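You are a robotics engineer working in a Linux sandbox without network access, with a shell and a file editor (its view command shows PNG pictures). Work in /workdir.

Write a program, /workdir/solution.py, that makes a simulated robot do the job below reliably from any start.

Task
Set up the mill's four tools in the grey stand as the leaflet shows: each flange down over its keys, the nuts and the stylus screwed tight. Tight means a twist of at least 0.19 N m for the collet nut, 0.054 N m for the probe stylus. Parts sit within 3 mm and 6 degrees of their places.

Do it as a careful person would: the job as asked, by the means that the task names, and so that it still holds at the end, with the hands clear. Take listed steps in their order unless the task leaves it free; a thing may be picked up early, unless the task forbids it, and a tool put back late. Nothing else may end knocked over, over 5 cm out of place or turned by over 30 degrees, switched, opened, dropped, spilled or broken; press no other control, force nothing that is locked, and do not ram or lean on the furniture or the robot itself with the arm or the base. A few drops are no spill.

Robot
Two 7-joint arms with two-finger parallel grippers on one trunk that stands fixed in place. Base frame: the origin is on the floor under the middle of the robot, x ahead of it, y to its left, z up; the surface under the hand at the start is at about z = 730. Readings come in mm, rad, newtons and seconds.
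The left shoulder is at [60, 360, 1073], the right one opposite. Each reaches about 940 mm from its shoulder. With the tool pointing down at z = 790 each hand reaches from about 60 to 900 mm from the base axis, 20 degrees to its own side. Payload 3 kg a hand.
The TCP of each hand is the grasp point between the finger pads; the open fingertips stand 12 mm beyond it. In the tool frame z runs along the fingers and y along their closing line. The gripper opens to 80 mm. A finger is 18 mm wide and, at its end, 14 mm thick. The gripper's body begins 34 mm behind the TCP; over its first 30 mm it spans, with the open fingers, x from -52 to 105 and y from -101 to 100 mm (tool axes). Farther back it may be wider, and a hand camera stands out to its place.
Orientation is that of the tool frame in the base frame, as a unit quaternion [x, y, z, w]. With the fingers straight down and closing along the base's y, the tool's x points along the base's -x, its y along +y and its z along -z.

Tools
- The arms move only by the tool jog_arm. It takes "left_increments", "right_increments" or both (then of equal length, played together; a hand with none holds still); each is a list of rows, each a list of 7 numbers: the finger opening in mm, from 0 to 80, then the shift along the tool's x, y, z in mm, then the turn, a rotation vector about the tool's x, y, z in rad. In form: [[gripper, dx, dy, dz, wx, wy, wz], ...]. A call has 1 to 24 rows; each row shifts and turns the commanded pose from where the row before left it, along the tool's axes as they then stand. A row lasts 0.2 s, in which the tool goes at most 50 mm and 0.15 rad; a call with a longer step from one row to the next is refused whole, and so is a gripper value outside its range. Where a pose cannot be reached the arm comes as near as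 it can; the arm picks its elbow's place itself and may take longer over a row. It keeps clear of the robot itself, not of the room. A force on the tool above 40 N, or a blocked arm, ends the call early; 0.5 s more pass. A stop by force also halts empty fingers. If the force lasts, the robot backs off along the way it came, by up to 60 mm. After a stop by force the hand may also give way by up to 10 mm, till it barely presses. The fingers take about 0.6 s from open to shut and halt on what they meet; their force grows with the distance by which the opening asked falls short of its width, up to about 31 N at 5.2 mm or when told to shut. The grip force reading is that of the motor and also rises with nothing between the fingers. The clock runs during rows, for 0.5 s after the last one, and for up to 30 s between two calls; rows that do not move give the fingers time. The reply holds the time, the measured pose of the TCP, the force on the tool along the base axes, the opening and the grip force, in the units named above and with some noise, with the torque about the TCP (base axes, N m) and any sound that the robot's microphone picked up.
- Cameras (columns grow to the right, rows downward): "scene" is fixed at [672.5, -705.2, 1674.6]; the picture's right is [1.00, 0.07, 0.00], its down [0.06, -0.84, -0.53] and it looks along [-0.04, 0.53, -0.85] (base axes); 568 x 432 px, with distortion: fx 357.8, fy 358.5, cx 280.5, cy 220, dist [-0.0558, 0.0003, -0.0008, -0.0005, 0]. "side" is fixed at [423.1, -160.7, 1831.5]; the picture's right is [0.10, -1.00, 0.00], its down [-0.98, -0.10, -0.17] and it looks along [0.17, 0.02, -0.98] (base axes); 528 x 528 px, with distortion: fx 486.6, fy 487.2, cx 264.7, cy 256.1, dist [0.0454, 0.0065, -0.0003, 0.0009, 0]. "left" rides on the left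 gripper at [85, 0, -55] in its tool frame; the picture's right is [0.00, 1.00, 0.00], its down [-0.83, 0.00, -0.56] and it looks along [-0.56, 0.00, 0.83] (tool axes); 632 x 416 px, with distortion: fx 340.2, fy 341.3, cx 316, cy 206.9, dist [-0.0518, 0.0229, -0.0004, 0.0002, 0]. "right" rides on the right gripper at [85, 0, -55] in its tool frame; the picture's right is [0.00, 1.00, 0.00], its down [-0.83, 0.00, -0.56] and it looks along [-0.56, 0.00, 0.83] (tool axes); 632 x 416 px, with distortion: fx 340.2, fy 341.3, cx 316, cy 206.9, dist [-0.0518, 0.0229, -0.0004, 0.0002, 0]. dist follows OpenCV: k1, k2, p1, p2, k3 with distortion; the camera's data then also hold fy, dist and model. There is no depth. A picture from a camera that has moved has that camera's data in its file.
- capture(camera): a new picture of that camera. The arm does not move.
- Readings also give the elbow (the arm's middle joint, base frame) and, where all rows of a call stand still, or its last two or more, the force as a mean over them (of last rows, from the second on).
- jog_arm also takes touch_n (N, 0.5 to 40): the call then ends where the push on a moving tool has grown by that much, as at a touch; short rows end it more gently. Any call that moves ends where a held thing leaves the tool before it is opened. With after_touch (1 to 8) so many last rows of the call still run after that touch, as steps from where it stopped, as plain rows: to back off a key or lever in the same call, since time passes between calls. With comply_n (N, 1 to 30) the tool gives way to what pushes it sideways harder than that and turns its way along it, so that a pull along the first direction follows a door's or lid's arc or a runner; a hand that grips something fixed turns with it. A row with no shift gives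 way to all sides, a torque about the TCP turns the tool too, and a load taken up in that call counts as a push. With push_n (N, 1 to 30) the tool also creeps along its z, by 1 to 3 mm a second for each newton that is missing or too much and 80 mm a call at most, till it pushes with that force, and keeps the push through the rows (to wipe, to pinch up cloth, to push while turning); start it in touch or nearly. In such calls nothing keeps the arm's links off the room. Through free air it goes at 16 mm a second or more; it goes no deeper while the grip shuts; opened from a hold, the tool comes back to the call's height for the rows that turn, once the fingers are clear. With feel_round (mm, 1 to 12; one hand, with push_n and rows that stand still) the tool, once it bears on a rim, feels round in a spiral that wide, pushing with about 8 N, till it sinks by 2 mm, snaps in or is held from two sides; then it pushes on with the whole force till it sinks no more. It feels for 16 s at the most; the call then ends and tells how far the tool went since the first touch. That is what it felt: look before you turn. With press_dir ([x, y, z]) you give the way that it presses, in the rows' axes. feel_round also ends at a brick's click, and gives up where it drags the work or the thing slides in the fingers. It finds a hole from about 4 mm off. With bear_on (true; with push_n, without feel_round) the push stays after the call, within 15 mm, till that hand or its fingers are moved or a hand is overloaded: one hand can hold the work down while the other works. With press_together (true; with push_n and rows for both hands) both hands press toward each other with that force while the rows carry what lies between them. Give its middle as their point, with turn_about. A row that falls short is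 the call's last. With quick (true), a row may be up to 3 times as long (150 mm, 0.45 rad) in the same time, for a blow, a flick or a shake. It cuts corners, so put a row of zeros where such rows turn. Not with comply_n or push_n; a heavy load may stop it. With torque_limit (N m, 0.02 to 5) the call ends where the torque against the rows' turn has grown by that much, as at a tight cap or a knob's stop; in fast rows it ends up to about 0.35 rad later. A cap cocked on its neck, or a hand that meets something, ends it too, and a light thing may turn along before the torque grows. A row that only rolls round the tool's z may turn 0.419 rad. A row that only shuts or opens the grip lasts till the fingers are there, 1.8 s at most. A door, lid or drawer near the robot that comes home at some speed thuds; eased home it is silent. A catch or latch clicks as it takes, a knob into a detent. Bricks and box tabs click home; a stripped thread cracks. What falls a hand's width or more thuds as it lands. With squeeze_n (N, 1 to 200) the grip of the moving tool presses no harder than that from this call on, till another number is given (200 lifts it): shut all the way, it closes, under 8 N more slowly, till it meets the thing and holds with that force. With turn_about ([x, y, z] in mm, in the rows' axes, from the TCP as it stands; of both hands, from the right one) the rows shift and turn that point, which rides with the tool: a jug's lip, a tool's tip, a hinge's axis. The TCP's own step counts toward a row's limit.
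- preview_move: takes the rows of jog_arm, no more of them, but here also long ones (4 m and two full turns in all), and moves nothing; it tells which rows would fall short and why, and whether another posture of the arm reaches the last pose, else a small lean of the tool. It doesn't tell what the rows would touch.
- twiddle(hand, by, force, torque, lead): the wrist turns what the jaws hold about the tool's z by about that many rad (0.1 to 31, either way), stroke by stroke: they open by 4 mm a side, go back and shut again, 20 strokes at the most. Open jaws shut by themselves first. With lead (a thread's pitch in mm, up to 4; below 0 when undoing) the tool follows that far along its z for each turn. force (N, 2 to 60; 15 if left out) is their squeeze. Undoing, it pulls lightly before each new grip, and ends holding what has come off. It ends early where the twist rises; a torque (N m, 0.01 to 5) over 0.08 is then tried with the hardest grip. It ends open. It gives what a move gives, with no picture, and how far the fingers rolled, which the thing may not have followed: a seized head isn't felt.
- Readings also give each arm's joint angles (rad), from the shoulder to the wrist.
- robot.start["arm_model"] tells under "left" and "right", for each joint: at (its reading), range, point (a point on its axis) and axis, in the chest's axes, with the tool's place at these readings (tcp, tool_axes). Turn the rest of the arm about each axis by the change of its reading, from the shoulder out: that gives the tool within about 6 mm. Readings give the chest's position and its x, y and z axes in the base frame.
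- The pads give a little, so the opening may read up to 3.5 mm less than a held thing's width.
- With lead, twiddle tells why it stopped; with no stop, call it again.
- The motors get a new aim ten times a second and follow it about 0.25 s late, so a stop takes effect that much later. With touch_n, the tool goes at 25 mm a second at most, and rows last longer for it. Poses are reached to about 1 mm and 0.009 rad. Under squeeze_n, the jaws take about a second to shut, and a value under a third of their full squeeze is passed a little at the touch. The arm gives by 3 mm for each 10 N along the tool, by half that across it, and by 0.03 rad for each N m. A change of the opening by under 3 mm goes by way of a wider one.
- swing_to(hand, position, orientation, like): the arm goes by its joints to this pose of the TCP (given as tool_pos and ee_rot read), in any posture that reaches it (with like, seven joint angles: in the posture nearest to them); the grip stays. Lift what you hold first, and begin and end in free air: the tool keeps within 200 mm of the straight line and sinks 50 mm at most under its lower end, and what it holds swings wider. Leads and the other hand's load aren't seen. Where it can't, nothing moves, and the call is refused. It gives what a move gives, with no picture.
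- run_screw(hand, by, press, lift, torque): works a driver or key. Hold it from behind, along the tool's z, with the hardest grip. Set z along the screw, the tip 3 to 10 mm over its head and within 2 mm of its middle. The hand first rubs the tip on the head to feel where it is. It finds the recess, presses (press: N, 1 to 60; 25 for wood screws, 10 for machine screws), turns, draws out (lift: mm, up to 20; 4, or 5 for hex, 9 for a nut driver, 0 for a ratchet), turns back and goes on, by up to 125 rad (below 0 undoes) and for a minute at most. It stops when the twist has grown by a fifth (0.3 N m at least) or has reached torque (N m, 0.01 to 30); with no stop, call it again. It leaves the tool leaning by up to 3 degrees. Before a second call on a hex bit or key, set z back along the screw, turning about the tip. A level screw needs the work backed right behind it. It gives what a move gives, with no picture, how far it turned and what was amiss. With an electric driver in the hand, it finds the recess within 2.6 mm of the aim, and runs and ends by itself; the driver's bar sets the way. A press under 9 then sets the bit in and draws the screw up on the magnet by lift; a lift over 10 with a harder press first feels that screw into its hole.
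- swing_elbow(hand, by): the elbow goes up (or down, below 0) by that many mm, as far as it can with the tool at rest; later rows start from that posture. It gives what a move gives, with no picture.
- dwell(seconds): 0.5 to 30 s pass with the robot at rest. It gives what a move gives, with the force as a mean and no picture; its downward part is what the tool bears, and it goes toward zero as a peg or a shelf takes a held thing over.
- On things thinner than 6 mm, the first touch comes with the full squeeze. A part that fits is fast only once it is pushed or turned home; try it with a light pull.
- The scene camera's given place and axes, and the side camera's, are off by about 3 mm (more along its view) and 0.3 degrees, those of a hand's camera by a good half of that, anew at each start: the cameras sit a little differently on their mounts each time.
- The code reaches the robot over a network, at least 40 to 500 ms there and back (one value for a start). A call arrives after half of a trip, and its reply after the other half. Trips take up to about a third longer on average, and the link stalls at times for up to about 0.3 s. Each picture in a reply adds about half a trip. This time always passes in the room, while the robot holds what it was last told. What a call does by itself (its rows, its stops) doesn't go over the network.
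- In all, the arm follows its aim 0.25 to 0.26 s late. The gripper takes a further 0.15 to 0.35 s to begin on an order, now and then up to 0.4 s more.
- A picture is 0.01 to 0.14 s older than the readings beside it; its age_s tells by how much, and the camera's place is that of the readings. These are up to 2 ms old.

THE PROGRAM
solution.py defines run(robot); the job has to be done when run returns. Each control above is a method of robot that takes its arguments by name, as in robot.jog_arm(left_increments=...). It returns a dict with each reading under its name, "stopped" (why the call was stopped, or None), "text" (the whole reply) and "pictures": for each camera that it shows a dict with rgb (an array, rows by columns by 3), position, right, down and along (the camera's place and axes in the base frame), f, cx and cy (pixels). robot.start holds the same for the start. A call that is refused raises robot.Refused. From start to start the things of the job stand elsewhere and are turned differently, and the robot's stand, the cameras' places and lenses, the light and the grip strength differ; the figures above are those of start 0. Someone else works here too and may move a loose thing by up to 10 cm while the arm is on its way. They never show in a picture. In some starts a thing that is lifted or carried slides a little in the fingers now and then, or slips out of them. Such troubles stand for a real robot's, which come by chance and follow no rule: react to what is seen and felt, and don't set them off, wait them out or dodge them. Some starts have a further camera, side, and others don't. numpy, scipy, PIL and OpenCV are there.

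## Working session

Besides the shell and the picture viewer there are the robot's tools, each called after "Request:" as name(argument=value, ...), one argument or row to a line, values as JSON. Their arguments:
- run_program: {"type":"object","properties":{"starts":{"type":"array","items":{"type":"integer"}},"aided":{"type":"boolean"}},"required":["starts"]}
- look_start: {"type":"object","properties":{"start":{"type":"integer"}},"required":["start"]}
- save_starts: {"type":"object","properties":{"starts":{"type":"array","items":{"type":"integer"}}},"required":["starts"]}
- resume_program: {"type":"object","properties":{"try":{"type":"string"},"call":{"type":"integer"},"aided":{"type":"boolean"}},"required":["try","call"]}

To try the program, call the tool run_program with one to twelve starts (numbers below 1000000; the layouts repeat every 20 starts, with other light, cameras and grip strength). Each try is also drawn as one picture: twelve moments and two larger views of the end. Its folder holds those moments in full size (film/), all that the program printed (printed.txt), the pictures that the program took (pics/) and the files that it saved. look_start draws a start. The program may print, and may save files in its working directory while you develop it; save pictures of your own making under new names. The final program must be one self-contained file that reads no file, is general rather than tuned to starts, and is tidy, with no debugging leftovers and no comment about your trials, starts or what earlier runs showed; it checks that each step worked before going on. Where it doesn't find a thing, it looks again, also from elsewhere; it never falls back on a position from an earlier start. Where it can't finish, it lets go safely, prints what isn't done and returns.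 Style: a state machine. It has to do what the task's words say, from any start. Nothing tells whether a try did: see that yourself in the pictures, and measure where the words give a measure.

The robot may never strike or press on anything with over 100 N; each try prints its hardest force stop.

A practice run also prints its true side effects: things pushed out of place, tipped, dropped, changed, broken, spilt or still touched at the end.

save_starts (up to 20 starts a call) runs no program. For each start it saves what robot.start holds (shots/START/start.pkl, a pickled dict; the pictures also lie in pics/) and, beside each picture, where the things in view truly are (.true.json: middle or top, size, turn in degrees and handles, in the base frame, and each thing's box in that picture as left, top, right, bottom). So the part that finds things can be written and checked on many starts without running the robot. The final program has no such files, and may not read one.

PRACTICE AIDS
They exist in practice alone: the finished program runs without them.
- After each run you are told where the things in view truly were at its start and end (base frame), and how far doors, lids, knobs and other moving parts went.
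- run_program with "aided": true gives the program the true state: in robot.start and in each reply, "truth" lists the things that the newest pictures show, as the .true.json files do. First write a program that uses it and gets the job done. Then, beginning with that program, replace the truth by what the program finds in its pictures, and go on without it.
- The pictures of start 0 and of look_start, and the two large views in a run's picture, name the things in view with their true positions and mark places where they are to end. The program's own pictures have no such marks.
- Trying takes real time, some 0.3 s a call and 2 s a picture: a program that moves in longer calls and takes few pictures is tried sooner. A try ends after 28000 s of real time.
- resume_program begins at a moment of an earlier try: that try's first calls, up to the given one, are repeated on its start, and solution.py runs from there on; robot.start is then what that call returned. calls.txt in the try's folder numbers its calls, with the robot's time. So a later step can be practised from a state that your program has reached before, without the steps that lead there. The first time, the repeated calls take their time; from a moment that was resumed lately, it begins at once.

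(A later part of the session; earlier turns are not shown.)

```bash
cd /workdir && cat src/c_pictures.py src/d_finding.py
```

```text
# ---------------------------------------------------------------- pictures

PAINTS = ("red", "green", "blue", "gold", "black", "steel", "slate", "white")


class Camera:
    """What is learnt about the hand camera: its white point and the errors of its stated place."""

    def __init__(self):
        self.white = np.full(3, 220.0)
        self.offset = np.zeros(3)
        self.mount = np.zeros(6)

    def align(self, views):
        """Ties the camera's stated places to the readings of the hand, which is what the arm is steered by."""
        self.offset = np.mean([to_base(view.hand, CAMERA_PLACE) - view.place for view in views], 0)

    def balance(self, views):
        pixels = np.concatenate([view.rgb[::2, ::2].reshape(-1, 3) for view in views])
        pale = pixels.min(1)
        self.white = pixels[pale >= np.percentile(pale, 97)].mean(0)
        for view in views:
            view.cache.clear()


class View:
    """One picture, with the maps that shapes are matched against."""

    def __init__(self, picture, camera, hand, opening):
        self.camera, self.hand, self.rgb, self.cache = camera, hand, picture["rgb"], {}
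        self.place = np.array(picture["position"], float)
        self.axes = np.array([picture["right"], picture["down"], picture["along"]], float)
        self.focal = np.array([picture["f"], picture.get("fy", picture["f"])])
        self.middle = np.array([picture["cx"], picture["cy"]])
        self.distortion = np.array(picture.get("dist", np.zeros(5)), float)
        self.clear = np.zeros(self.rgb.shape[:2], np.uint8)
        self.clear[3:-3, 3:-3] = 1
        for side in (-1, 1):
            for thickness, depths in ((14.5, (-7, 12.5)), (28, (-36, -7))):
                box = grid((-10, 10), side * (opening / 2 + np.array([-1, thickness])), depths)
                corners = self.project(to_base(hand, box), distort=False)
                cv2.fillConvexPoly(self.clear, cv2.convexHull(corners.round().astype(np.int32)), 0)

    def pose(self, mount=None):
        mount = self.camera.mount if mount is None else mount
        return self.place + self.camera.offset + mount[:3] @ self.axes, turned(mount[3:]) @ self.axes

    @property
    def eye(self):
        return self.pose()[0]

    def project(self, points, mount=None, distort=True):
        eye, axes = self.pose(mount)
        seen = (points - eye) @ axes.T
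        flat = np.clip(seen[..., :2] / np.maximum(seen[..., 2:], 1.0), -3, 3)
        if distort:
            k1, k2, p1, p2, k3 = self.distortion
            x, y = flat[..., 0], flat[..., 1]
            rr = np.minimum(x * x + y * y, 1.6)
            scale = 1 + rr * (k1 + rr * (k2 + rr * k3))
            flat = np.stack([x * scale + 2 * p1 * x * y + p2 * (rr + 2 * x * x),
                             y * scale + 2 * p2 * x * y + p1 * (rr + 2 * y * y)], -1)
        return flat * self.focal + self.middle

    def ground(self, pixels, height):
        """Where the rays through these pixels cross the given height."""
        eye, axes = self.pose()
        flat = ((pixels - self.middle) / self.focal).reshape(-1, 1, 2)
        flat = cv2.undistortPoints(flat, np.eye(3), self.distortion).reshape(-1, 2)
        rays = np.c_[flat, np.ones(len(flat))] @ axes
        return eye + rays * ((height - eye[2]) / np.minimum(rays[:, 2], -0.05))[:, None]

    def read(self, image, pixels):
        """The image's values at the nearest pixels; its border stands for what lies outside."""
        rows, columns = image.shape[:2]
        index = np.rint(pixels).astype(int)
        return image[np.clip(index[..., 1], 0, rows - 1), np.clip(index[..., 0], 0, columns - 1)]

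    def paint(self, name, points):
        pixels = self.project(points)
        return self.read(self.paints[..., PAINTS.index(name)], pixels) * self.read(self.clear, pixels)

    def cached(self, key, make):
        if key not in self.cache:
            self.cache[key] = make()
        return self.cache[key]

    @property
    def colours(self):
        return self.cached("colours", lambda: cv2.GaussianBlur(
            (self.rgb / self.camera.white).astype(np.float32), (0, 0), 0.7))

    @property
    def paints(self):
        """How well each pixel fits each paint, from 0 to 1."""
        def make():
            r, g, b = np.moveaxis(self.colours, -1, 0)
            value = self.colours.max(-1)
            scale = value + 0.04
            strength = (value - self.colours.min(-1)) / scale
            return np.stack([
                ramp((r - np.maximum(g, b)) / scale, 0.2, 0.38) * ramp((g - b) / scale, 0.22, 0.12),
                ramp((g - np.maximum(r, b)) / scale, 0.08, 0.25),
                ramp((b - r) / scale, 0.2, 0.36) * ramp((b - g) / scale, 0.08, 0.18),
                ramp((g - b) / scale, 0.29, 0.42) * ramp((r - g) / scale, -0.1, 0.0),
                ramp(value, 0.38, 0.22) * ramp(strength, 0.45, 0.25),
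                ramp(value, 0.2, 0.35) * ramp(strength, 0.4, 0.15),
                ramp((b - r) / scale, -0.03, 0.05) * ramp(value, 0.75, 0.6) * ramp(value, 0.12, 0.2),
                ramp(value, 0.33, 0.45) * ramp(strength, 0.26, 0.17) * ramp((b - r) / scale, 0.08, 0.03),
            ], -1)
        return self.cached("paints", make)

    def grain(self, blur):
        """Direction of the edges as (cos, sin) of twice their normal's angle, faded where they are faint."""
        def make():
            tone = cv2.GaussianBlur(np.sqrt(self.colours), (0, 0), blur)
            gx, gy = (cv2.Sobel(tone, cv2.CV_32F, *order, scale=0.125) for order in ((1, 0), (0, 1)))
            xx, yy, xy = (gx * gx).sum(-1), (gy * gy).sum(-1), (gx * gy).sum(-1)
            return np.stack([xx - yy, 2 * xy], -1) / (xx + yy + (0.03 / (blur + 0.5)) ** 2)[..., None]
        return self.cached(blur, make)

    def normals(self, points, tangents, mount=None):
        pixels = self.project(points, mount)
        along = unit(self.project(points + 0.2 * tangents, mount) - pixels)
        return pixels, np.stack([-along[..., 1], along[..., 0]], -1)

    def nearest_edges(self, pixels, normals, reach):
        """For each pixel: the offset along its normal to the likeliest edge, and how distinct that is."""
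        offsets = np.arange(-reach - 1.0, reach + 1.01, 0.25)
        where = (pixels[:, None] + offsets[:, None] * normals[:, None]).astype(np.float32)
        profile = cv2.remap(self.colours, where[..., 0], where[..., 1], cv2.INTER_CUBIC)
        slope = np.linalg.norm(profile[:, 4:] - profile[:, :-4], axis=-1) / np.sqrt(
            np.maximum(profile.mean((1, 2)), 0.1))[:, None]
        offsets = offsets[2:-2]
        before, peak, after = slope[:, :-2], slope[:, 1:-1], slope[:, 2:]
        merit = peak * ((peak >= before) & (peak > after)) * np.exp(-0.5 * (offsets[1:-1] / (0.7 * reach)) ** 2)
        best = (np.arange(len(pixels)), merit.argmax(1))
        bend = np.maximum(2 * peak[best] - before[best] - after[best], 1e-6)
        offset = offsets[1:-1][best[1]] + 0.25 * np.clip(0.5 * (after[best] - before[best]) / bend, -1, 1)
        return offset, ramp(peak[best], 0.015, 0.08) * (merit[best] > 0)


Fit = namedtuple("Fit", "frame mount support")


def fit_edges(outline, frame, views, slack, mount_slack=0.0, reaches=(4, 2.5, 2, 1.5, 1.5)):
    """Moves a rigid model until its edges lie on those of the pictures.

    outline(view, frame) gives the visible edges in the model's own frame. slack is how far each of the three
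    shifts and three turns (in that frame) may be off, 0 for not at all; mount_slack likewise for the camera.
    """
    slack = np.r_[slack, np.broadcast_to(mount_slack, 6)]
    free = np.flatnonzero(slack)
    mount = views[0].camera.mount

    def placed(state):
        return Fit(Frame(to_base(frame, state[:3]), turned(state[3:6]).T @ frame.axes), mount + state[6:], 0.0)

    def misses(state, matches):
        now = placed(state)
        return np.concatenate([((view.project(to_base(now.frame, points), now.mount) - goals) * normals).sum(1)
                               for view, points, goals, normals, _, _ in matches])

    state, support = np.zeros(12), 0.0
    for reach in reaches:
        now, matches = placed(state), []
        for view in views:
            edges = outline(view, now.frame)
            pixels, normals = view.normals(to_base(now.frame, edges.points), edges.tangents @ now.frame.axes, now.mount)
            use = (view.read(view.clear, pixels) > 0) & (edges.weights > 0)
            if use.any():
                offset, distinct = view.nearest_edges(pixels[use], normals[use], reach)
                matches.append((view, edges.points[use], pixels[use] + offset[:, None] * normals[use], normals[use],
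                                distinct, edges.weights[use]))
        if not matches:
            break
        distinct, weights = (np.concatenate([match[k] for match in matches]) for k in (4, 5))
        miss = misses(state, matches)
        slopes = np.stack([(misses(state + 1e-4 * np.eye(12)[k], matches) - miss) / 1e-4 for k in free], 1)
        for _ in range(6):
            trust = distinct * weights / (1 + (miss / (0.3 * reach)) ** 2)
            step = -np.linalg.solve(slopes.T @ (slopes * trust[:, None]) + np.diag(slack[free] ** -2.0),
                                    slopes.T @ (trust * miss) + state[free] / slack[free] ** 2)
            state[free] += step
            miss = miss + slopes @ step
        support = float(np.average(ramp(distinct, 0, 0.4) * ramp(np.abs(miss), 1.3, 0.7), weights=weights))
    return placed(state)._replace(support=support)


# ---------------------------------------------------------------- finding things

AREA = ((250.0, 1050.0), (-950.0, 550.0))


def plan_view(views, paint, height, cell):
    """The paint as it would lie at that height, seen from above; rows run along x, columns along y."""
    xs, ys = (np.arange(*span, cell) for span in AREA)
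    points = grid(xs, ys, [height])
    total = sum(view.paint(paint, points) for view in views)
    count = sum(view.read(view.clear, view.project(points)) for view in views)
    return (total / np.maximum(count, 1)).reshape(len(xs), len(ys)).astype(np.float32)


def find_fixture(fixture, views, bench):
    """Looks for a patch of the fixture's paint and size, and fits its outline. True if it is there."""
    cell, top = 4.0, bench + fixture.height
    painted = plan_view(views, fixture.paint, top, cell)
    brass = plan_view(views, "gold", top + 8, cell) if isinstance(fixture, Stand) else None
    offsets = cell * np.arange(-50, 51)
    best = (-np.inf, None)
    for yaw in range(0, 180, 3):
        axes = frame_along(UP, heading(yaw))
        local = (grid(offsets, offsets, [0.0]) @ axes.T).reshape(len(offsets), len(offsets), 3)[..., :2]
        beyond = (np.abs(local) - fixture.half).max(-1)
        inside, outside = (beyond < 0) & (beyond > -14), (beyond > 0) & (beyond < 14)
        score = cv2.filter2D(painted, -1, inside / inside.sum() - outside / outside.sum())
        if brass is not None:
            keys = (np.abs(local[..., None, :] - Stand.KEYS[:, :2]).max(-1) < 5).any(-1)
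            score += 0.5 * cv2.filter2D(brass, -1, keys / keys.sum())
        spot = np.unravel_index(score.argmax(), score.shape)
        if score[spot] > best[0]:
            best = score[spot], Frame(np.r_[np.array(AREA)[:, 0] + cell * np.array(spot), top], axes)
    fit = fit_edges(fixture.outline, best[1], views, (5, 5, 0, 0, 0, 0.05), reaches=(7, 5, 3, 2, 2))
    if best[0] > 0.3 and fit.support > 0.4:
        fixture.frame = fit.frame
    return fixture.frame is not None


def likeness(solid, centres, axes, views, floor, blur):
    """How much the pictures look like the solid at each of these poses, from 0 to about 1."""
    axes = np.broadcast_to(axes, centres.shape)
    feet = centres - axes * solid.length / 2
    total, shown = np.zeros(len(centres)), np.zeros(len(centres))
    for view in views:
        towards = unit(view.eye - centres)
        frames = frame_along(axes, towards)
        slants = 6 * np.rint(np.degrees(np.arccos(np.clip((axes * towards).sum(1), -1, 1))) / 6).astype(int)
        slants[view.read(view.clear, view.project(centres + axes * floor / 2)) == 0] = -1
        for slant in np.unique(slants[slants >= 0]):
            these = slants == slant
            points, tangents, patches = solid.look(slant, floor)
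            if not len(points):
                continue
            pixels, normals = view.normals(feet[these, None] + points @ frames[these], tangents @ frames[these])
            grain, clear = view.read(view.grain(blur), pixels), view.read(view.clear, pixels)
            nx, ny = normals[..., 0], normals[..., 1]
            edges = ((grain[..., 0] * (nx * nx - ny * ny) + grain[..., 1] * 2 * nx * ny) * clear).mean(1)
            paint = np.average([view.paint(name, feet[these, None] + spots @ frames[these]).mean(1)
                                for name, (spots, _) in patches.items()],
                               0, [weight for _, weight in patches.values()])
            total[these] += edges * (0.25 + 0.75 * paint)
            shown[these] += clear.mean(1)
    return total / (shown + 0.1)


Sighting = namedtuple("Sighting", "score foot axis floor")

# The slack of a fit: three shifts and three turns.
LOOSE, UPRIGHT, STANDING = (3, 3, 3, 0.1, 0.1, 0), (3, 3, 3, 0, 0, 0), (3, 3, 0, 0, 0, 0)
LYING, HELD = (0, 3, 3, 0.1, 0, 0), (0.1, 0.1, 3, 0, 0, 0)


def peaks(solid, centres, axes, scores, count):
    """The indices of the best poses that differ from each other."""
    axes, left, chosen = np.broadcast_to(axes, centres.shape), scores.copy(), []
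    while len(chosen) < count and left.max() > 0.05:
        chosen.append(left.argmax())
        near = np.linalg.norm(centres - centres[chosen[-1]], axis=1) < max(6.0, 0.4 * solid.radius)
        left[near & (axes @ axes[chosen[-1]] > 0.95)] = 0
    return chosen


def polish(solid, foot, axis, floor, views, slack):
    """Fits one pose to the pictures' edges, with that slack in a frame whose y is level."""
    def outline(view, frame):
        return solid.outline(to_local(frame, view.eye), floor)

    frame = fit_edges(outline, Frame(foot, frame_along(axis, UP)), views, slack).frame
    axis = frame.axes[2]
    score = likeness(solid, (frame.place + axis * solid.length / 2)[None], axis, views, floor, 0.7)[0]
    return Sighting(float(score), frame.place, axis, floor)


def sightings(solid, centres, axes, floor, views, slack, count):
    """The best fits that start from the likeliest of the given poses, best first."""
    if not len(centres):
        return []
    axes = np.broadcast_to(axes, centres.shape)
    scores = np.concatenate([likeness(solid, centres[k:k + 4000], axes[k:k + 4000], views, floor, 1.5)
                             for k in range(0, len(centres), 4000)])
    found = [polish(solid, centres[k] - axes[k] * solid.length / 2, axes[k], floor, views, slack)
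             for k in peaks(solid, centres, axes, scores, count)]
    return sorted(found, key=lambda sighting: -sighting.score)


def slot_bearing(foot, views):
    """The direction of the two drive slots in the flange of an upright holder."""
    angles = np.arange(0.0, 180.0, 0.5)
    walls = join_edges([line_edges((sign * 23.5, side * 8, 112.6), (sign * 29.5, side * 8, 112.6), 1.0)
                        for sign in (-1, 1) for side in (-1, 1)])
    frames = frame_along(UP, heading(angles))
    score = np.zeros(len(angles))
    for view in views:
        points = foot + walls.points @ frames
        beside = (-np.sign(walls.points[:, 1:2]) * [0, 1.5, 0]) @ frames
        inside, outside = (view.paint("steel", points + sign * beside) for sign in (1, -1))
        pixels, normals = view.normals(points, walls.tangents @ frames)
        grain = view.read(view.grain(0.7), pixels)
        nx, ny = normals[..., 0], normals[..., 1]
        edges = grain[..., 0] * (nx * nx - ny * ny) + grain[..., 1] * 2 * nx * ny
        score += (np.maximum(edges, 0) * np.maximum(outside - inside + 0.2, 0)).mean(1)
    return float(angles[ndimage.gaussian_filter1d(score, 3, mode="wrap").argmax()])


def rest_height(solid, axes):
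    """How high the solid's middle is when it touches a level surface with its axis in these directions."""
    sine = np.sqrt(np.maximum(1 - axes[:, 2:] ** 2, 0))
    return (solid.corners[:, 0] * sine - (solid.corners[:, 1] - solid.length / 2) * axes[:, 2:]).max(1)


def hunt(solid, spots, views, count, tries=8000):
    """Searches for the solid in any attitude over these points of the surface under it; best fits first."""
    random = np.random.default_rng(0)
    rise = random.choice([90.0, -90.0, 0.0, np.nan], tries, p=[0.1, 0.05, 0.55, 0.3])
    askew = np.isnan(rise)
    rise[askew] = random.uniform(-40, 85, askew.sum())
    axes = heading(random.uniform(0, 360, tries)) * np.cos(np.radians(rise))[:, None]
    axes[:, 2] = np.sin(np.radians(rise))
    centres = spots[random.integers(len(spots), size=tries)]
    centres[:, 2] += rest_height(solid, axes) + askew * random.uniform(-8, 12, tries)
    reach = np.linalg.norm(views[0].eye - spots.mean(0)) / views[0].focal[0]
    for blur, keep in ((3.0, 40), (2.0, 24), (1.5, 3 * count)):
        best = peaks(solid, centres, axes, likeness(solid, centres, axes, views, -1, blur), keep)
        if not best:
            return []
        jitter = random.normal(size=(2, len(best), 60, 3)) * np.linspace(0, 1.5, 60)[:, None] * blur * reach
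        centres = (centres[best, None] + jitter[0]).reshape(-1, 3)
        axes = unit(axes[best, None] + jitter[1] * 2 / solid.length).reshape(-1, 3)
    centres, axes = np.r_[centres, centres], np.r_[axes, -axes]
    return sightings(solid, centres, axes, -1, views, LOOSE, count)


def fluted_end_up(solid, sighting, views):
    """Whether a cutter's far end shows more pattern than its foot, as it does the right way round."""
    pattern = np.zeros(2)
    for view in views:
        frame = Frame(sighting.foot, frame_along(sighting.axis, view.eye - sighting.foot))
        for end, span in enumerate(((0.08, 0.4), (0.6, 0.92))):
            lines = solid.radius * heading(steps(-50, 50, 10))[:, None] + \
                    steps(*(solid.length * np.array(span)), 1.5)[:, None] * UP
            pixels = view.project(to_base(frame, lines))
            tone = np.sqrt(view.read(view.colours, pixels).mean(-1))
            pattern[end] += np.median(np.abs(tone[:, 2:] - tone[:, :-2]).mean(1))
    return pattern[1] > pattern[0]


def changes(view, earlier, height):
    """Marks the pixels that differ from an earlier picture taken from about the same place."""
    rows, columns = view.clear.shape
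    pixels = grid(np.arange(rows), np.arange(columns))[:, ::-1].astype(float)
    back = earlier.project(view.ground(pixels, height)).reshape(rows, columns, 2).astype(np.float32)
    before = cv2.remap(earlier.colours, back[..., 0], back[..., 1], cv2.INTER_LINEAR, borderMode=cv2.BORDER_REPLICATE)
    excess = np.maximum(view.colours - cv2.dilate(before, None), cv2.erode(before, None) - view.colours).max(-1)
    return cv2.morphologyEx((excess > 0.07) * view.clear, cv2.MORPH_OPEN, np.ones((2, 2), np.uint8))
```

```bash
cd /workdir && cat src/e_world.py src/f_arm.py src/g_plans.py
```

```text
# ---------------------------------------------------------------- the job's parts

class Kind(NamedTuple):
    """What there is to know about a sort of part. Heights on the part count from its foot."""
    name: str
    solid: Solid
    sink: float          # how deep it stands in the rack or tray
    grip: float          # height of the TCP for a grip from above
    width: float         # width at that grip
    body: tuple          # span of heights that a leaning hand may grip
    mouth: float         # heights of its foot above the stand's top: where it enters its place,
    touch: float         # where it comes to rest,
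    seat: float          # and where it ends
    hidden: float        # how much of it is then out of sight
    twist: float = 0.0   # N m that it has to be tightened with


def holder_kind(name, solid, width):
    return Kind(name, solid, 89, 141, width, (89, 113), 0, -89, -89, 89)


def collet_kind(paint, bore):
    return Kind(f"{paint} collet", collet_shape(paint, bore), 8, 35, 25, (21, 31), 58, 36, 36, 22.5)


def cutter_kind(name, paint, width, length, point):
    solid = cutter_shape(paint, width / 2, length, point)
    return Kind(name, solid, 20, length - 10, width, (30, length - point), 71, 36, 36, 35)


CHUCK_KIND, PROBE_KIND = holder_kind("chuck", CHUCK, 31.5), holder_kind("probe", PROBE, 43.5)
HOLDERS = (CHUCK_KIND, PROBE_KIND)
COLLETS = (collet_kind("red", 8), collet_kind("green", 6), collet_kind("blue", 4))
CUTTERS = (cutter_kind("end mill", "gold", 16, 74, 0.5), cutter_kind("chamfer mill", "black", 12, 70, 5.5),
           cutter_kind("drill", "steel", 8, 80, 2.6))
NUT_KIND = Kind("nut", NUT, 0, 25, 42, (1, 21), 57.4, 54, 48, 0, twist=0.19)
STYLUS_KIND = Kind("stylus", STYLUS, 7, 22, 14, (7, 21.5), 77, 72, 70, 7, twist=0.054)

# The leaflet's steps, as (kind of part, pocket).
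LEAFLET = ([(CHUCK_KIND, pocket) for pocket in range(3)] + [(PROBE_KIND, 3)]
           + [(kind, pocket) for row in (COLLETS, CUTTERS, [NUT_KIND] * 3) for pocket, kind in enumerate(row)]
           + [(STYLUS_KIND, 3)])


class Part:
    """One part and where it was last seen. `foot` is None while its place is not known."""

    def __init__(self, kind):
        self.kind, self.solid = kind, kind.solid
        self.foot, self.axis, self.floor = None, UP, -1
        self.slot = None
        self.pocket, self.placed, self.tight = None, False, False

    def seen_as(self, sighting):
        self.foot, self.axis, self.floor = sighting.foot, sighting.axis, sighting.floor

    def at(self, height):
        return self.foot + height * self.axis

    @property
    def middle(self):
        """The middle of what can be seen of it."""
        return self.at((self.solid.length + max(self.floor, 0)) / 2)

    def skin(self, spacing):
        return to_base(Frame(self.foot, frame_along(self.axis, heading(0))), self.solid.skin(spacing))


# ---------------------------------------------------------------- room to move

@functools.lru_cache(maxsize=None)
def hand_skin(opening):
    """Points on the outside of the hand and wrist, in the tool's frame."""
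    def slab(xs, ys, z, filled=False):
        points = grid(steps(*xs, 2.5), steps(*ys, 2.5), [z])
        return points if filled else points[np.isin(points[:, 0], xs) | np.isin(points[:, 1], ys)]

    slabs = []
    for z in steps(12, -34, 2.5):
        thickness = 14 + 13 * ramp(z, 2, -22)
        slabs += [slab((-9, 9), (side * opening / 2, side * (opening / 2 + thickness)), z, z == 12) for side in (-1, 1)]
    for z in steps(-34, -100, 2.5):
        half = 18.5 + 13 * ramp(z, -34, -85)
        slabs.append(slab((-half, half), (-102, 102), z, z == -34))
    for xs, front, back in (((-52, -25), -43, -80), ((70, 107), -45, -95), ((25, 70), -58, -95)):
        slabs += [slab(xs, (-18, 18), z, z == front) for z in steps(front, back, 2.5)]
    slabs += [circle_edges(z * UP, 48 + 17 * ramp(z, -130, -170), 5).points for z in steps(-100, -320, 5)]
    return np.concatenate(slabs)


def underside(points, pitch):
    """The lowest of these tool-frame points over each small square, for a hand at yaw 0 and this pitch."""
    points = points @ Pose(0, 0, pitch).axes
    points = points[points[:, 2].argsort()]
    return points[np.unique(np.rint(points[:, :2] / 2.5) @ [1000, 1], return_index=True)[1]]


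@functools.lru_cache(maxsize=None)
def hand_underside(opening, pitch):
    return underside(hand_skin(opening), pitch)


class Relief:
    """The height of whatever stands on each square millimetre of the bench."""
    CORNER = np.array(AREA)[:, 0]

    def __init__(self, heights):
        self.heights = heights

    @classmethod
    def cells(cls, points):
        cells = np.clip(np.rint(points[..., :2] - cls.CORNER), 0, np.ptp(AREA, axis=1) - 1).astype(int)
        return cells[..., 0], cells[..., 1]

    def at(self, points):
        return self.heights[self.cells(points)]

    def widened(self, margin):
        reach = np.arange(-int(margin), int(margin) + 1)
        return Relief(cv2.dilate(self.heights, (np.hypot(*np.meshgrid(reach, reach)) <= margin).astype(np.uint8)))

    def add(self, part):
        points = part.skin(0.7)
        np.maximum.at(self.heights, self.cells(points), points[:, 2])
        return self

    def lowest(self, pose, opening, load=None):
        """How low the TCP may go over the pose's spot. `load` is the tool-frame skin of what is held."""
        points = hand_underside(round(opening), round(pose.pitch))
        if load is not None:
            points = np.concatenate([points, load @ Pose(0, 0, pose.pitch).axes])
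        points = points @ np.array([heading(pose.yaw), heading(pose.yaw + 90), UP])
        return float((self.at(pose.place + points) - points[:, 2]).max())

    def room(self, pose, opening, load=None):
        return pose.place[2] - self.lowest(pose, opening, load)

    def above(self, pose, opening, margin, load=None):
        """The pose, raised if need be to keep that margin over everything, even what is between the fingers."""
        return pose.raised(max(0.0, margin - min(self.room(pose, gap, load) for gap in (0, opening))))

    def hides(self, point, radius, eye):
        """Whether something stands between the eye and a thing of that radius."""
        way = point + unit(eye - point) * steps(2 * radius + 5, np.linalg.norm(eye - point), 4)[:, None]
        return bool((self.at(way) > way[:, 2] + 1).any())


class World:
    """The bench with its fixtures and parts."""

    def __init__(self):
        self.bench = 730.0
        self.stand, self.rack, self.tray = Stand(), Fixture("gold", 84, 80, 94), Fixture("white", 94, 92, 24)
        self.parts = [Part(kind) for kind, _ in LEAFLET]

    @property
    def fixtures(self):
        return [fixture for fixture in (self.tray, self.rack, self.stand) if fixture.frame is not None]

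    def rest_on(self, bench):
        self.bench = bench
        for fixture in self.fixtures:
            fixture.frame.place[2] = bench + fixture.height

    def home(self, kind):
        return self.rack if kind in HOLDERS else self.tray

    def surface(self, points):
        """The points dropped onto the fixture or the bench under them."""
        heights = np.full(points.shape[:-1], self.bench)
        for fixture in self.fixtures:
            heights = np.where(fixture.covers(points), fixture.frame.place[2], heights)
        return np.concatenate([points[..., :2], heights[..., None]], -1)

    def relief(self, without=None):
        """The bench as the hand meets it. The leaflet's side and the bench's ends count as built up."""
        xs, ys = (np.arange(*span) for span in AREA)
        offsets = xs[:, None] - self.stand.frame.place[0], ys - self.stand.frame.place[1]
        along, behind = (axis[0] * offsets[0] + axis[1] * offsets[1] for axis in self.stand.frame.axes[:2])
        built_up = np.maximum(ramp(behind, 120, 310) * (abs(along) < 330), abs(along) > 650)
        relief = Relief((self.bench + 270 * built_up).astype(np.float32))
        for fixture in self.fixtures:
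            feet = [(fixture.corners((14, 14 * (fixture is self.rack))), self.bench + 7)] * (fixture is not self.tray)
            for corners, height in feet + [(fixture.corners(), fixture.frame.place[2])]:
                cv2.fillConvexPoly(relief.heights, np.stack(Relief.cells(corners)[::-1], 1).astype(np.int32), height)
        for part in self.parts:
            if part is not without and part.foot is not None:
                relief.add(part)
        return relief

    def taken(self, sighting, part):
        """Whether the sighting lies where another part is known to be."""
        middle = sighting.foot + sighting.axis * (part.solid.length + max(sighting.floor, 0)) / 2
        for other in self.parts:
            if other is not part and other.foot is not None and (other.pocket is None or other.pocket != part.pocket):
                along = np.clip((middle - other.foot) @ other.axis, 0, other.solid.length)
                if np.linalg.norm(middle - other.at(along)) < other.solid.radius * 0.8 + 2:
                    return True
        return False

    def lane(self, point, solid):
        """The point of the free strip in front of the stand that lies nearest to this one. The longer the part,
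        the farther this keeps from the bench's edge."""
        along = to_local(self.stand.frame, point)[0]
        return to_base(self.stand.frame, np.array([along, solid.length / 3 - 172, -self.stand.height]))

    def centre(self, pocket):
        """The point of the stand's top that lies on the axis of what has been built in this pocket."""
        nominal = self.stand.pocket(pocket)
        feet = [part.foot for part in self.parts if part.placed and part.pocket == pocket]
        return np.r_[np.mean([nominal] + feet + feet[-1:], 0)[:2], nominal[2]]

    def news(self, view, earlier, radius):
        """The spots where something of that radius may lie that was not in the earlier picture."""
        changed = changes(view, earlier, self.bench + 20)
        for part in self.parts:
            if part.foot is not None:
                shown = part.skin(2)
                hull = cv2.convexHull(view.project(shown[shown[:, 2] > self.surface(shown)[:, 2] - 1]).astype(np.int32))
                cv2.fillConvexPoly(changed, hull, 0)
                cv2.polylines(changed, [hull], True, 0, 5)
        pixels, spots = np.argwhere(changed)[:, ::-1].astype(float), [np.zeros((0, 3))]
        for height in {self.bench, *(fixture.frame.place[2] for fixture in self.fixtures)} if len(pixels) else ():
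            points = self.surface(view.ground(pixels, height + radius))
            spots.append(points[points[:, 2] == height])
        return np.concatenate(spots)


# ---------------------------------------------------------------- the arm

class Trouble(Exception):
    """A step did not go as planned."""


class Dropped(Trouble):
    """The held part has left the fingers."""


def between(start, end, stride, turn=8.0):
    """Poses from just after `start` to `end`, at most `stride` mm and `turn` degrees apart."""
    shift, yaw, pitch = end.place - start.place, end.yaw - start.yaw, end.pitch - start.pitch
    count = max(1, math.ceil(max(np.linalg.norm(shift) / stride, math.hypot(yaw, pitch) / turn)))
    return [Pose(start.place + share * shift, start.yaw + share * yaw, start.pitch + share * pitch)
            for share in np.arange(1, count + 1) / count]


def rows_through(frame, poses, grip):
    rows = []
    for pose in poses:
        turn = Rotation.from_matrix(frame.axes @ pose.axes.T).as_rotvec()
        rows.append([round(float(value), 6) for value in (grip, *to_local(frame, pose.place), *turn)])
        frame = pose
    return rows


def yaw_range(place):
    """The yaws that the right wrist can take over this place."""
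    middle = bearing(place - SHOULDER) + 42
    return middle - 146, middle + 146


class Arm:
    """One arm. `aim` is its commanded pose, which rows count from; `frame` is the measured one."""
    STOPS = (("left the tool", "lost"), ("as much as was asked", "touch"), ("torque grew", "twist"))

    def __init__(self, robot, side):
        self.robot, self.side, self.reply = robot, side, robot.start
        self.grip, self.holding = 80.0, False
        self.aim, self.yaw = self.frame, 0.0

    def reading(self, name):
        return np.array(self.reply[f"{self.side}_{name}"], float)

    @property
    def frame(self):
        return Frame(self.reading("tool_pos"), Rotation.from_quat(self.reading("ee_rot")).as_matrix().T)

    @property
    def opening(self):
        return float(self.reading("opening"))

    @property
    def pose(self):
        axes = self.aim.axes
        pitch = round(math.degrees(math.atan2(-axes[0, 2], -axes[2, 2])), 6)
        return Pose(self.aim.place, self.yaw + wrap(bearing(axes[1]) - 90 - self.yaw), pitch)

    def jog(self, rows, **options):
        """Plays rows. Returns None, or why they ended early: lost, touch, twist or blocked."""
        self.reply = self.robot.jog_arm(**{f"{self.side}_increments": rows}, **options)
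        if self.reply["stopped"] is None and "out of reach" not in self.reply["text"]:
            return None
        return next((name for words, name in self.STOPS if words in self.reply["text"]), "blocked")

    def play(self, poses, about=None, **options):
        """Goes through the poses, a row each. `about` is a tool-frame point that the rows only turn around."""
        for first in range(0, len(poses), 24):
            batch, start = poses[first:first + 24], self.aim
            rows = rows_through(start, batch, self.grip)
            if about is not None:
                rows = [[row[0], 0.0, 0.0, 0.0, *row[4:]] for row in rows]
                options["turn_about"] = [float(value) for value in about]
            stop = self.jog(rows, **options)
            self.aim, self.yaw = batch[-1], batch[-1].yaw
            if stop or "push_n" in options:
                now = self.frame
                self.aim, self.yaw = now, max(batch, key=lambda pose: (pose.axes * now.axes).sum()).yaw
                if stop == "touch":
                    way = [start] + batch
                    k = min(range(len(batch)), key=lambda k: np.linalg.norm(way[k].place + way[k + 1].place - 2 * now.place))
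                    line = unit(way[k + 1].place - way[k].place)
                    self.aim = batch[k].shifted(line * ((now.place - batch[k].place) @ line))
            self.check_hold(stop)
            if stop:
                return stop
        return None

    def check_hold(self, stop):
        if self.holding and stop == "lost":
            self.jog([[0.0] * 7])
        if self.holding and self.opening < 2.5:
            self.holding = False
            raise Dropped("it slipped out of the fingers")

    def move(self, poses, **options):
        """As play, for a way that should be free."""
        stop = self.play(poses, **options)
        if stop:
            raise Trouble(f"the arm was stopped ({stop})")

    def feel(self, pose, force, stride=5.0):
        """Goes slowly to the pose. True if it touches something on the way."""
        stop = self.play(between(self.pose, pose, stride), touch_n=force)
        if stop not in (None, "touch"):
            raise Trouble(f"the arm was stopped ({stop})")
        return stop == "touch"

    def settle(self):
        """Takes out the offset of the measured place; right only after a gentle move through free air."""
        offset = self.frame.place - self.aim.place
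        self.aim = Frame(self.aim.place + offset * (0.5 + 0.5 * ramp(np.abs(offset), 0.7, 1.5)), self.aim.axes)

    def open(self, opening):
        self.grip, self.holding = float(min(opening, 80)), False
        self.jog([[self.grip] + [0.0] * 6])

    def shut(self, width):
        """Closes gently on a thing of that width, and then with the full force."""
        self.grip = 0.0
        if self.jog([[opening] + [0.0] * 6 for opening in (width + 3.0, width - 3.0, 0.0)]):
            self.jog([[0.0] * 7])
        self.holding = self.opening > 2.5

    def twist(self):
        """The torque about the vertical, averaged over a short rest."""
        readings = [self.reading("ft_torque")[2]]
        for _ in range(2):
            self.reply = self.robot.dwell(seconds=0.5)
            readings.append(self.reading("ft_torque")[2])
        return float(np.mean(readings))

    def can_reach(self, *poses):
        way = [self.pose]
        for pose in poses:
            way += between(way[-1], pose, 400, 60)
        try:
            reply = self.robot.preview_move(**{f"{self.side}_increments": rows_through(self.aim, way[1:], self.grip)})
        except self.robot.Refused:
            return False
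        return "fall short" not in reply["text"]

    def look(self, camera):
        return View(self.robot.capture(camera=self.side)["pictures"][self.side], camera, self.frame, self.opening)


# ---------------------------------------------------------------- plans

def taut(way):
    """The corners, after the first pose, of a string drawn tight over these evenly spaced poses."""
    heights = np.array([pose.place[2] for pose in way])
    excess = heights - np.linspace(heights[0], heights[-1], len(way))
    peak = excess.argmax()
    return taut(way[:peak + 1]) + taut(way[peak:]) if excess[peak] > 2 else way[-1:]


def route(start, goals, relief, opening, load=None):
    """The corners of the shortest way over the goals that keeps 15 mm above the relief, and on to the last goal."""
    corners = [start]
    for goal in goals:
        way = [relief.above(pose, opening, 15, load) for pose in corners[-1:] + between(corners[-1], goal, 8, 5)]
        corners += way[:1] + taut(way)
    return corners[1:] + goals[-1:]


def viewpoint(point, yaw, distance, pitch=0.0):
    """The pose from which the camera has the point in the middle of its picture."""
    pose = Pose(point, yaw, pitch)
    return pose.shifted(-(CAMERA_PLACE + distance * CAMERA_AXIS) @ pose.axes)


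def viewpoints(point, radius, relief, yaw, distance):
    """Two poses, the first near the given yaw, that show a thing from different sides."""
    roomy, options = relief.widened(12), []
    for turn in steps(*yaw_range(point), 15):
        for extra in range(0, 300, 15):
            pose = viewpoint(point, turn, distance + extra)
            if roomy.room(pose, 80) > 15:
                break
        options.append((2 * extra + 1000 * relief.hides(point, radius, to_base(pose, CAMERA_PLACE)), pose))
    first = min(options, key=lambda option: option[0] + abs(option[1].yaw - yaw))[1]
    others = [option for option in options if 70 < abs(option[1].yaw - first.yaw) < 150]
    return first, min(others, key=lambda option: option[0] + abs(option[1].yaw - first.yaw) + abs(option[1].yaw) / 4)[1]


class Hold(namedtuple("Hold", "foot axis slot")):
    """Where a held part is in the tool's frame; `slot` is the bearing of its slots less the hand's yaw."""

    @classmethod
    def of(cls, hand, foot, axis, slot=None):
        """The fingers centre the part on their closing line."""
        return cls(to_local(hand, foot) * [1, 0, 1], unit(hand.axes @ axis * [1, 0, 1]), slot)

    @property
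    def pitch(self):
        """The pitch of the hand that stands the part upright."""
        pitch = math.degrees(math.atan2(-self.axis[0], -self.axis[2]))
        return pitch if abs(pitch) > 1.5 else 0.0

    def pose(self, foot, yaw, pitch=None):
        pose = Pose(foot, yaw, self.pitch if pitch is None else pitch)
        return pose.shifted(-self.foot @ pose.axes)

    def skin(self, solid):
        return to_base(Frame(self.foot, frame_along(self.axis, (0, 1, 0))), solid.skin(3))


Grip = namedtuple("Grip", "merit pose opening width hold")


def pad_chord(hold, span):
    """How much of that span of the part's heights lies between the pads."""
    points = hold.foot + np.arange(*span, 0.5)[:, None] * hold.axis
    return 0.5 * np.sum((np.abs(points[:, 0]) < 9) & (points[:, 2] > -6) & (points[:, 2] < 12))


def grips(part, relief, margin, leaning):
    """The grips that have room in the relief, best first: along the part's axis, or leaning across it."""
    kind, found = part.kind, []
    width = 2 * part.solid.radius if leaning else kind.width
    opening = min(80, width + 2 * margin + 3)
    if part.slot is not None and not leaning:
        yaws = part.slot + 15 + 30 * np.arange(-18, 18)
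    else:
        yaws = bearing(part.axis) + 10 * np.arange(-45, 45)
    low, high = yaw_range(part.foot)
    for yaw in yaws[(low < yaws) & (yaws < high)]:
        askew = abs(part.axis @ heading(yaw + 90))
        along = math.degrees(math.atan2(-part.axis @ heading(yaw), part.axis[2]))
        merit, slot = -30 * askew - 0.005 * abs(yaw - 20), None if part.slot is None else part.slot - yaw
        if askew > 0.2:
            continue
        if not leaning:
            pose = Pose(part.at(kind.grip), yaw, along)
            if -50 <= along <= 30 and relief.room(pose, opening) > 0.5:
                found.append(Grip(merit, pose, opening, width, Hold.of(pose, part.foot, part.axis, slot)))
            continue
        for pitch, height in grid(np.arange(-55.0, 31.0, 5), steps(kind.body[0] + 3, kind.body[1] + 6, 4)):
            pose = Pose(part.at(height), yaw, pitch)
            pose = pose.shifted(-5 * pose.axes[2])
            pose = pose.raised(max(0.0, 0.7 - relief.room(pose, opening)))
            hold = Hold.of(pose, part.foot, part.axis)
            chord = pad_chord(hold, kind.body)
            if chord >= 5:
                balance = abs(height - np.mean(kind.body))
                found.append(Grip(merit + min(chord, 12) - 0.05 * balance - 0.05 * abs(pitch), pose, opening, width, hold))
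    return sorted(found, key=lambda grip: -grip.merit)


Landing = namedtuple("Landing", "yaw last_yaw short")


def shortfalls(relief, hold, foot, yaws, opening):
    """For each yaw: by how much the hand is kept from bringing the upright part's foot to this point."""
    return np.array([max(0.0, 1.8 - relief.room(hold.pose(foot, yaw), opening)) for yaw in yaws])


def sweep(relief, hold, foot, opening, allowed):
    """The widest turn that the hand can make round the upright part, at most `allowed` mm too high."""
    yaws = steps(*yaw_range(foot), 4)
    short = shortfalls(relief, hold, foot, yaws, opening)
    runs, count = ndimage.label(short <= allowed)
    best = max((runs == run for run in range(1, count + 1)), default=None,
               key=lambda run: np.ptp(yaws[run]) - 0.2 * abs(yaws[run].mean()))
    if best is None or np.ptp(yaws[best]) < 45:
        return None
    return Landing(yaws[best].max(), yaws[best].min(), short[best].max())


def landing(relief, kind, hold, centre, key_bearing, opening):
    """How the hand can bring a part, held like this, to its place; None if it cannot."""
    foot = centre + kind.touch * UP
    if abs(hold.pitch) > 62:
        return None
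    if kind.twist:
        turn = sweep(relief, hold, foot, opening, 0.0)
        return turn and turn._replace(yaw=min(turn.yaw, turn.last_yaw + 120))
    low, high = yaw_range(centre)
    yaws = steps(low, high, 10) if hold.slot is None else key_bearing - hold.slot + 180 * np.arange(-4, 5)
    yaws = yaws[(low <= yaws) & (yaws <= high)]
    short = shortfalls(relief, hold, foot, yaws, opening)
    best = np.argmin(short + 0.02 * np.abs(yaws))
    return Landing(yaws[best], yaws[best], short[best]) if short[best] < 12 else None


def screwing_holds(kind):
    """The grips for turning a part that stands on its thread, the handiest first."""
    for pitch in (0.0, -35.0, -40.0, 40.0):
        pose = Pose(UP * (kind.body[1] - 4 if pitch else kind.grip), 0.0, pitch)
        yield Hold.of(pose.shifted(-8 * pose.axes[2]) if pitch else pose, np.zeros(3), UP)


def laying(relief, world, part, hold, opening):
    """A pose that lays the held part on a free spot with its top towards the robot; None if there is none."""
    pitch, options = min((wrap(hold.pitch + side) for side in (-90, 90)), key=abs), []
    load, middle = hold.skin(part.solid), hold.foot + hold.axis * part.solid.length / 2
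    for pocket in (2, 3, 1) if -65 < pitch < 42 else ():
        spot = world.lane(world.stand.pocket(pocket), part.solid)
        for yaw in steps(*yaw_range(spot), 15):
            pose = Pose(spot, yaw, float(np.clip(pitch, -55, 30)))
            pose = pose.shifted(-middle @ pose.axes)
            pose = pose.raised(-relief.room(pose, opening, load))
            fall = to_base(pose, load)[:, 2].min() - world.bench
            if fall < 10:
                options.append((fall + 5 * (hold.axis @ pose.axes) @ world.stand.frame.axes[1], pose))
    return min(options, key=lambda option: option[0])[1] if options else None
```

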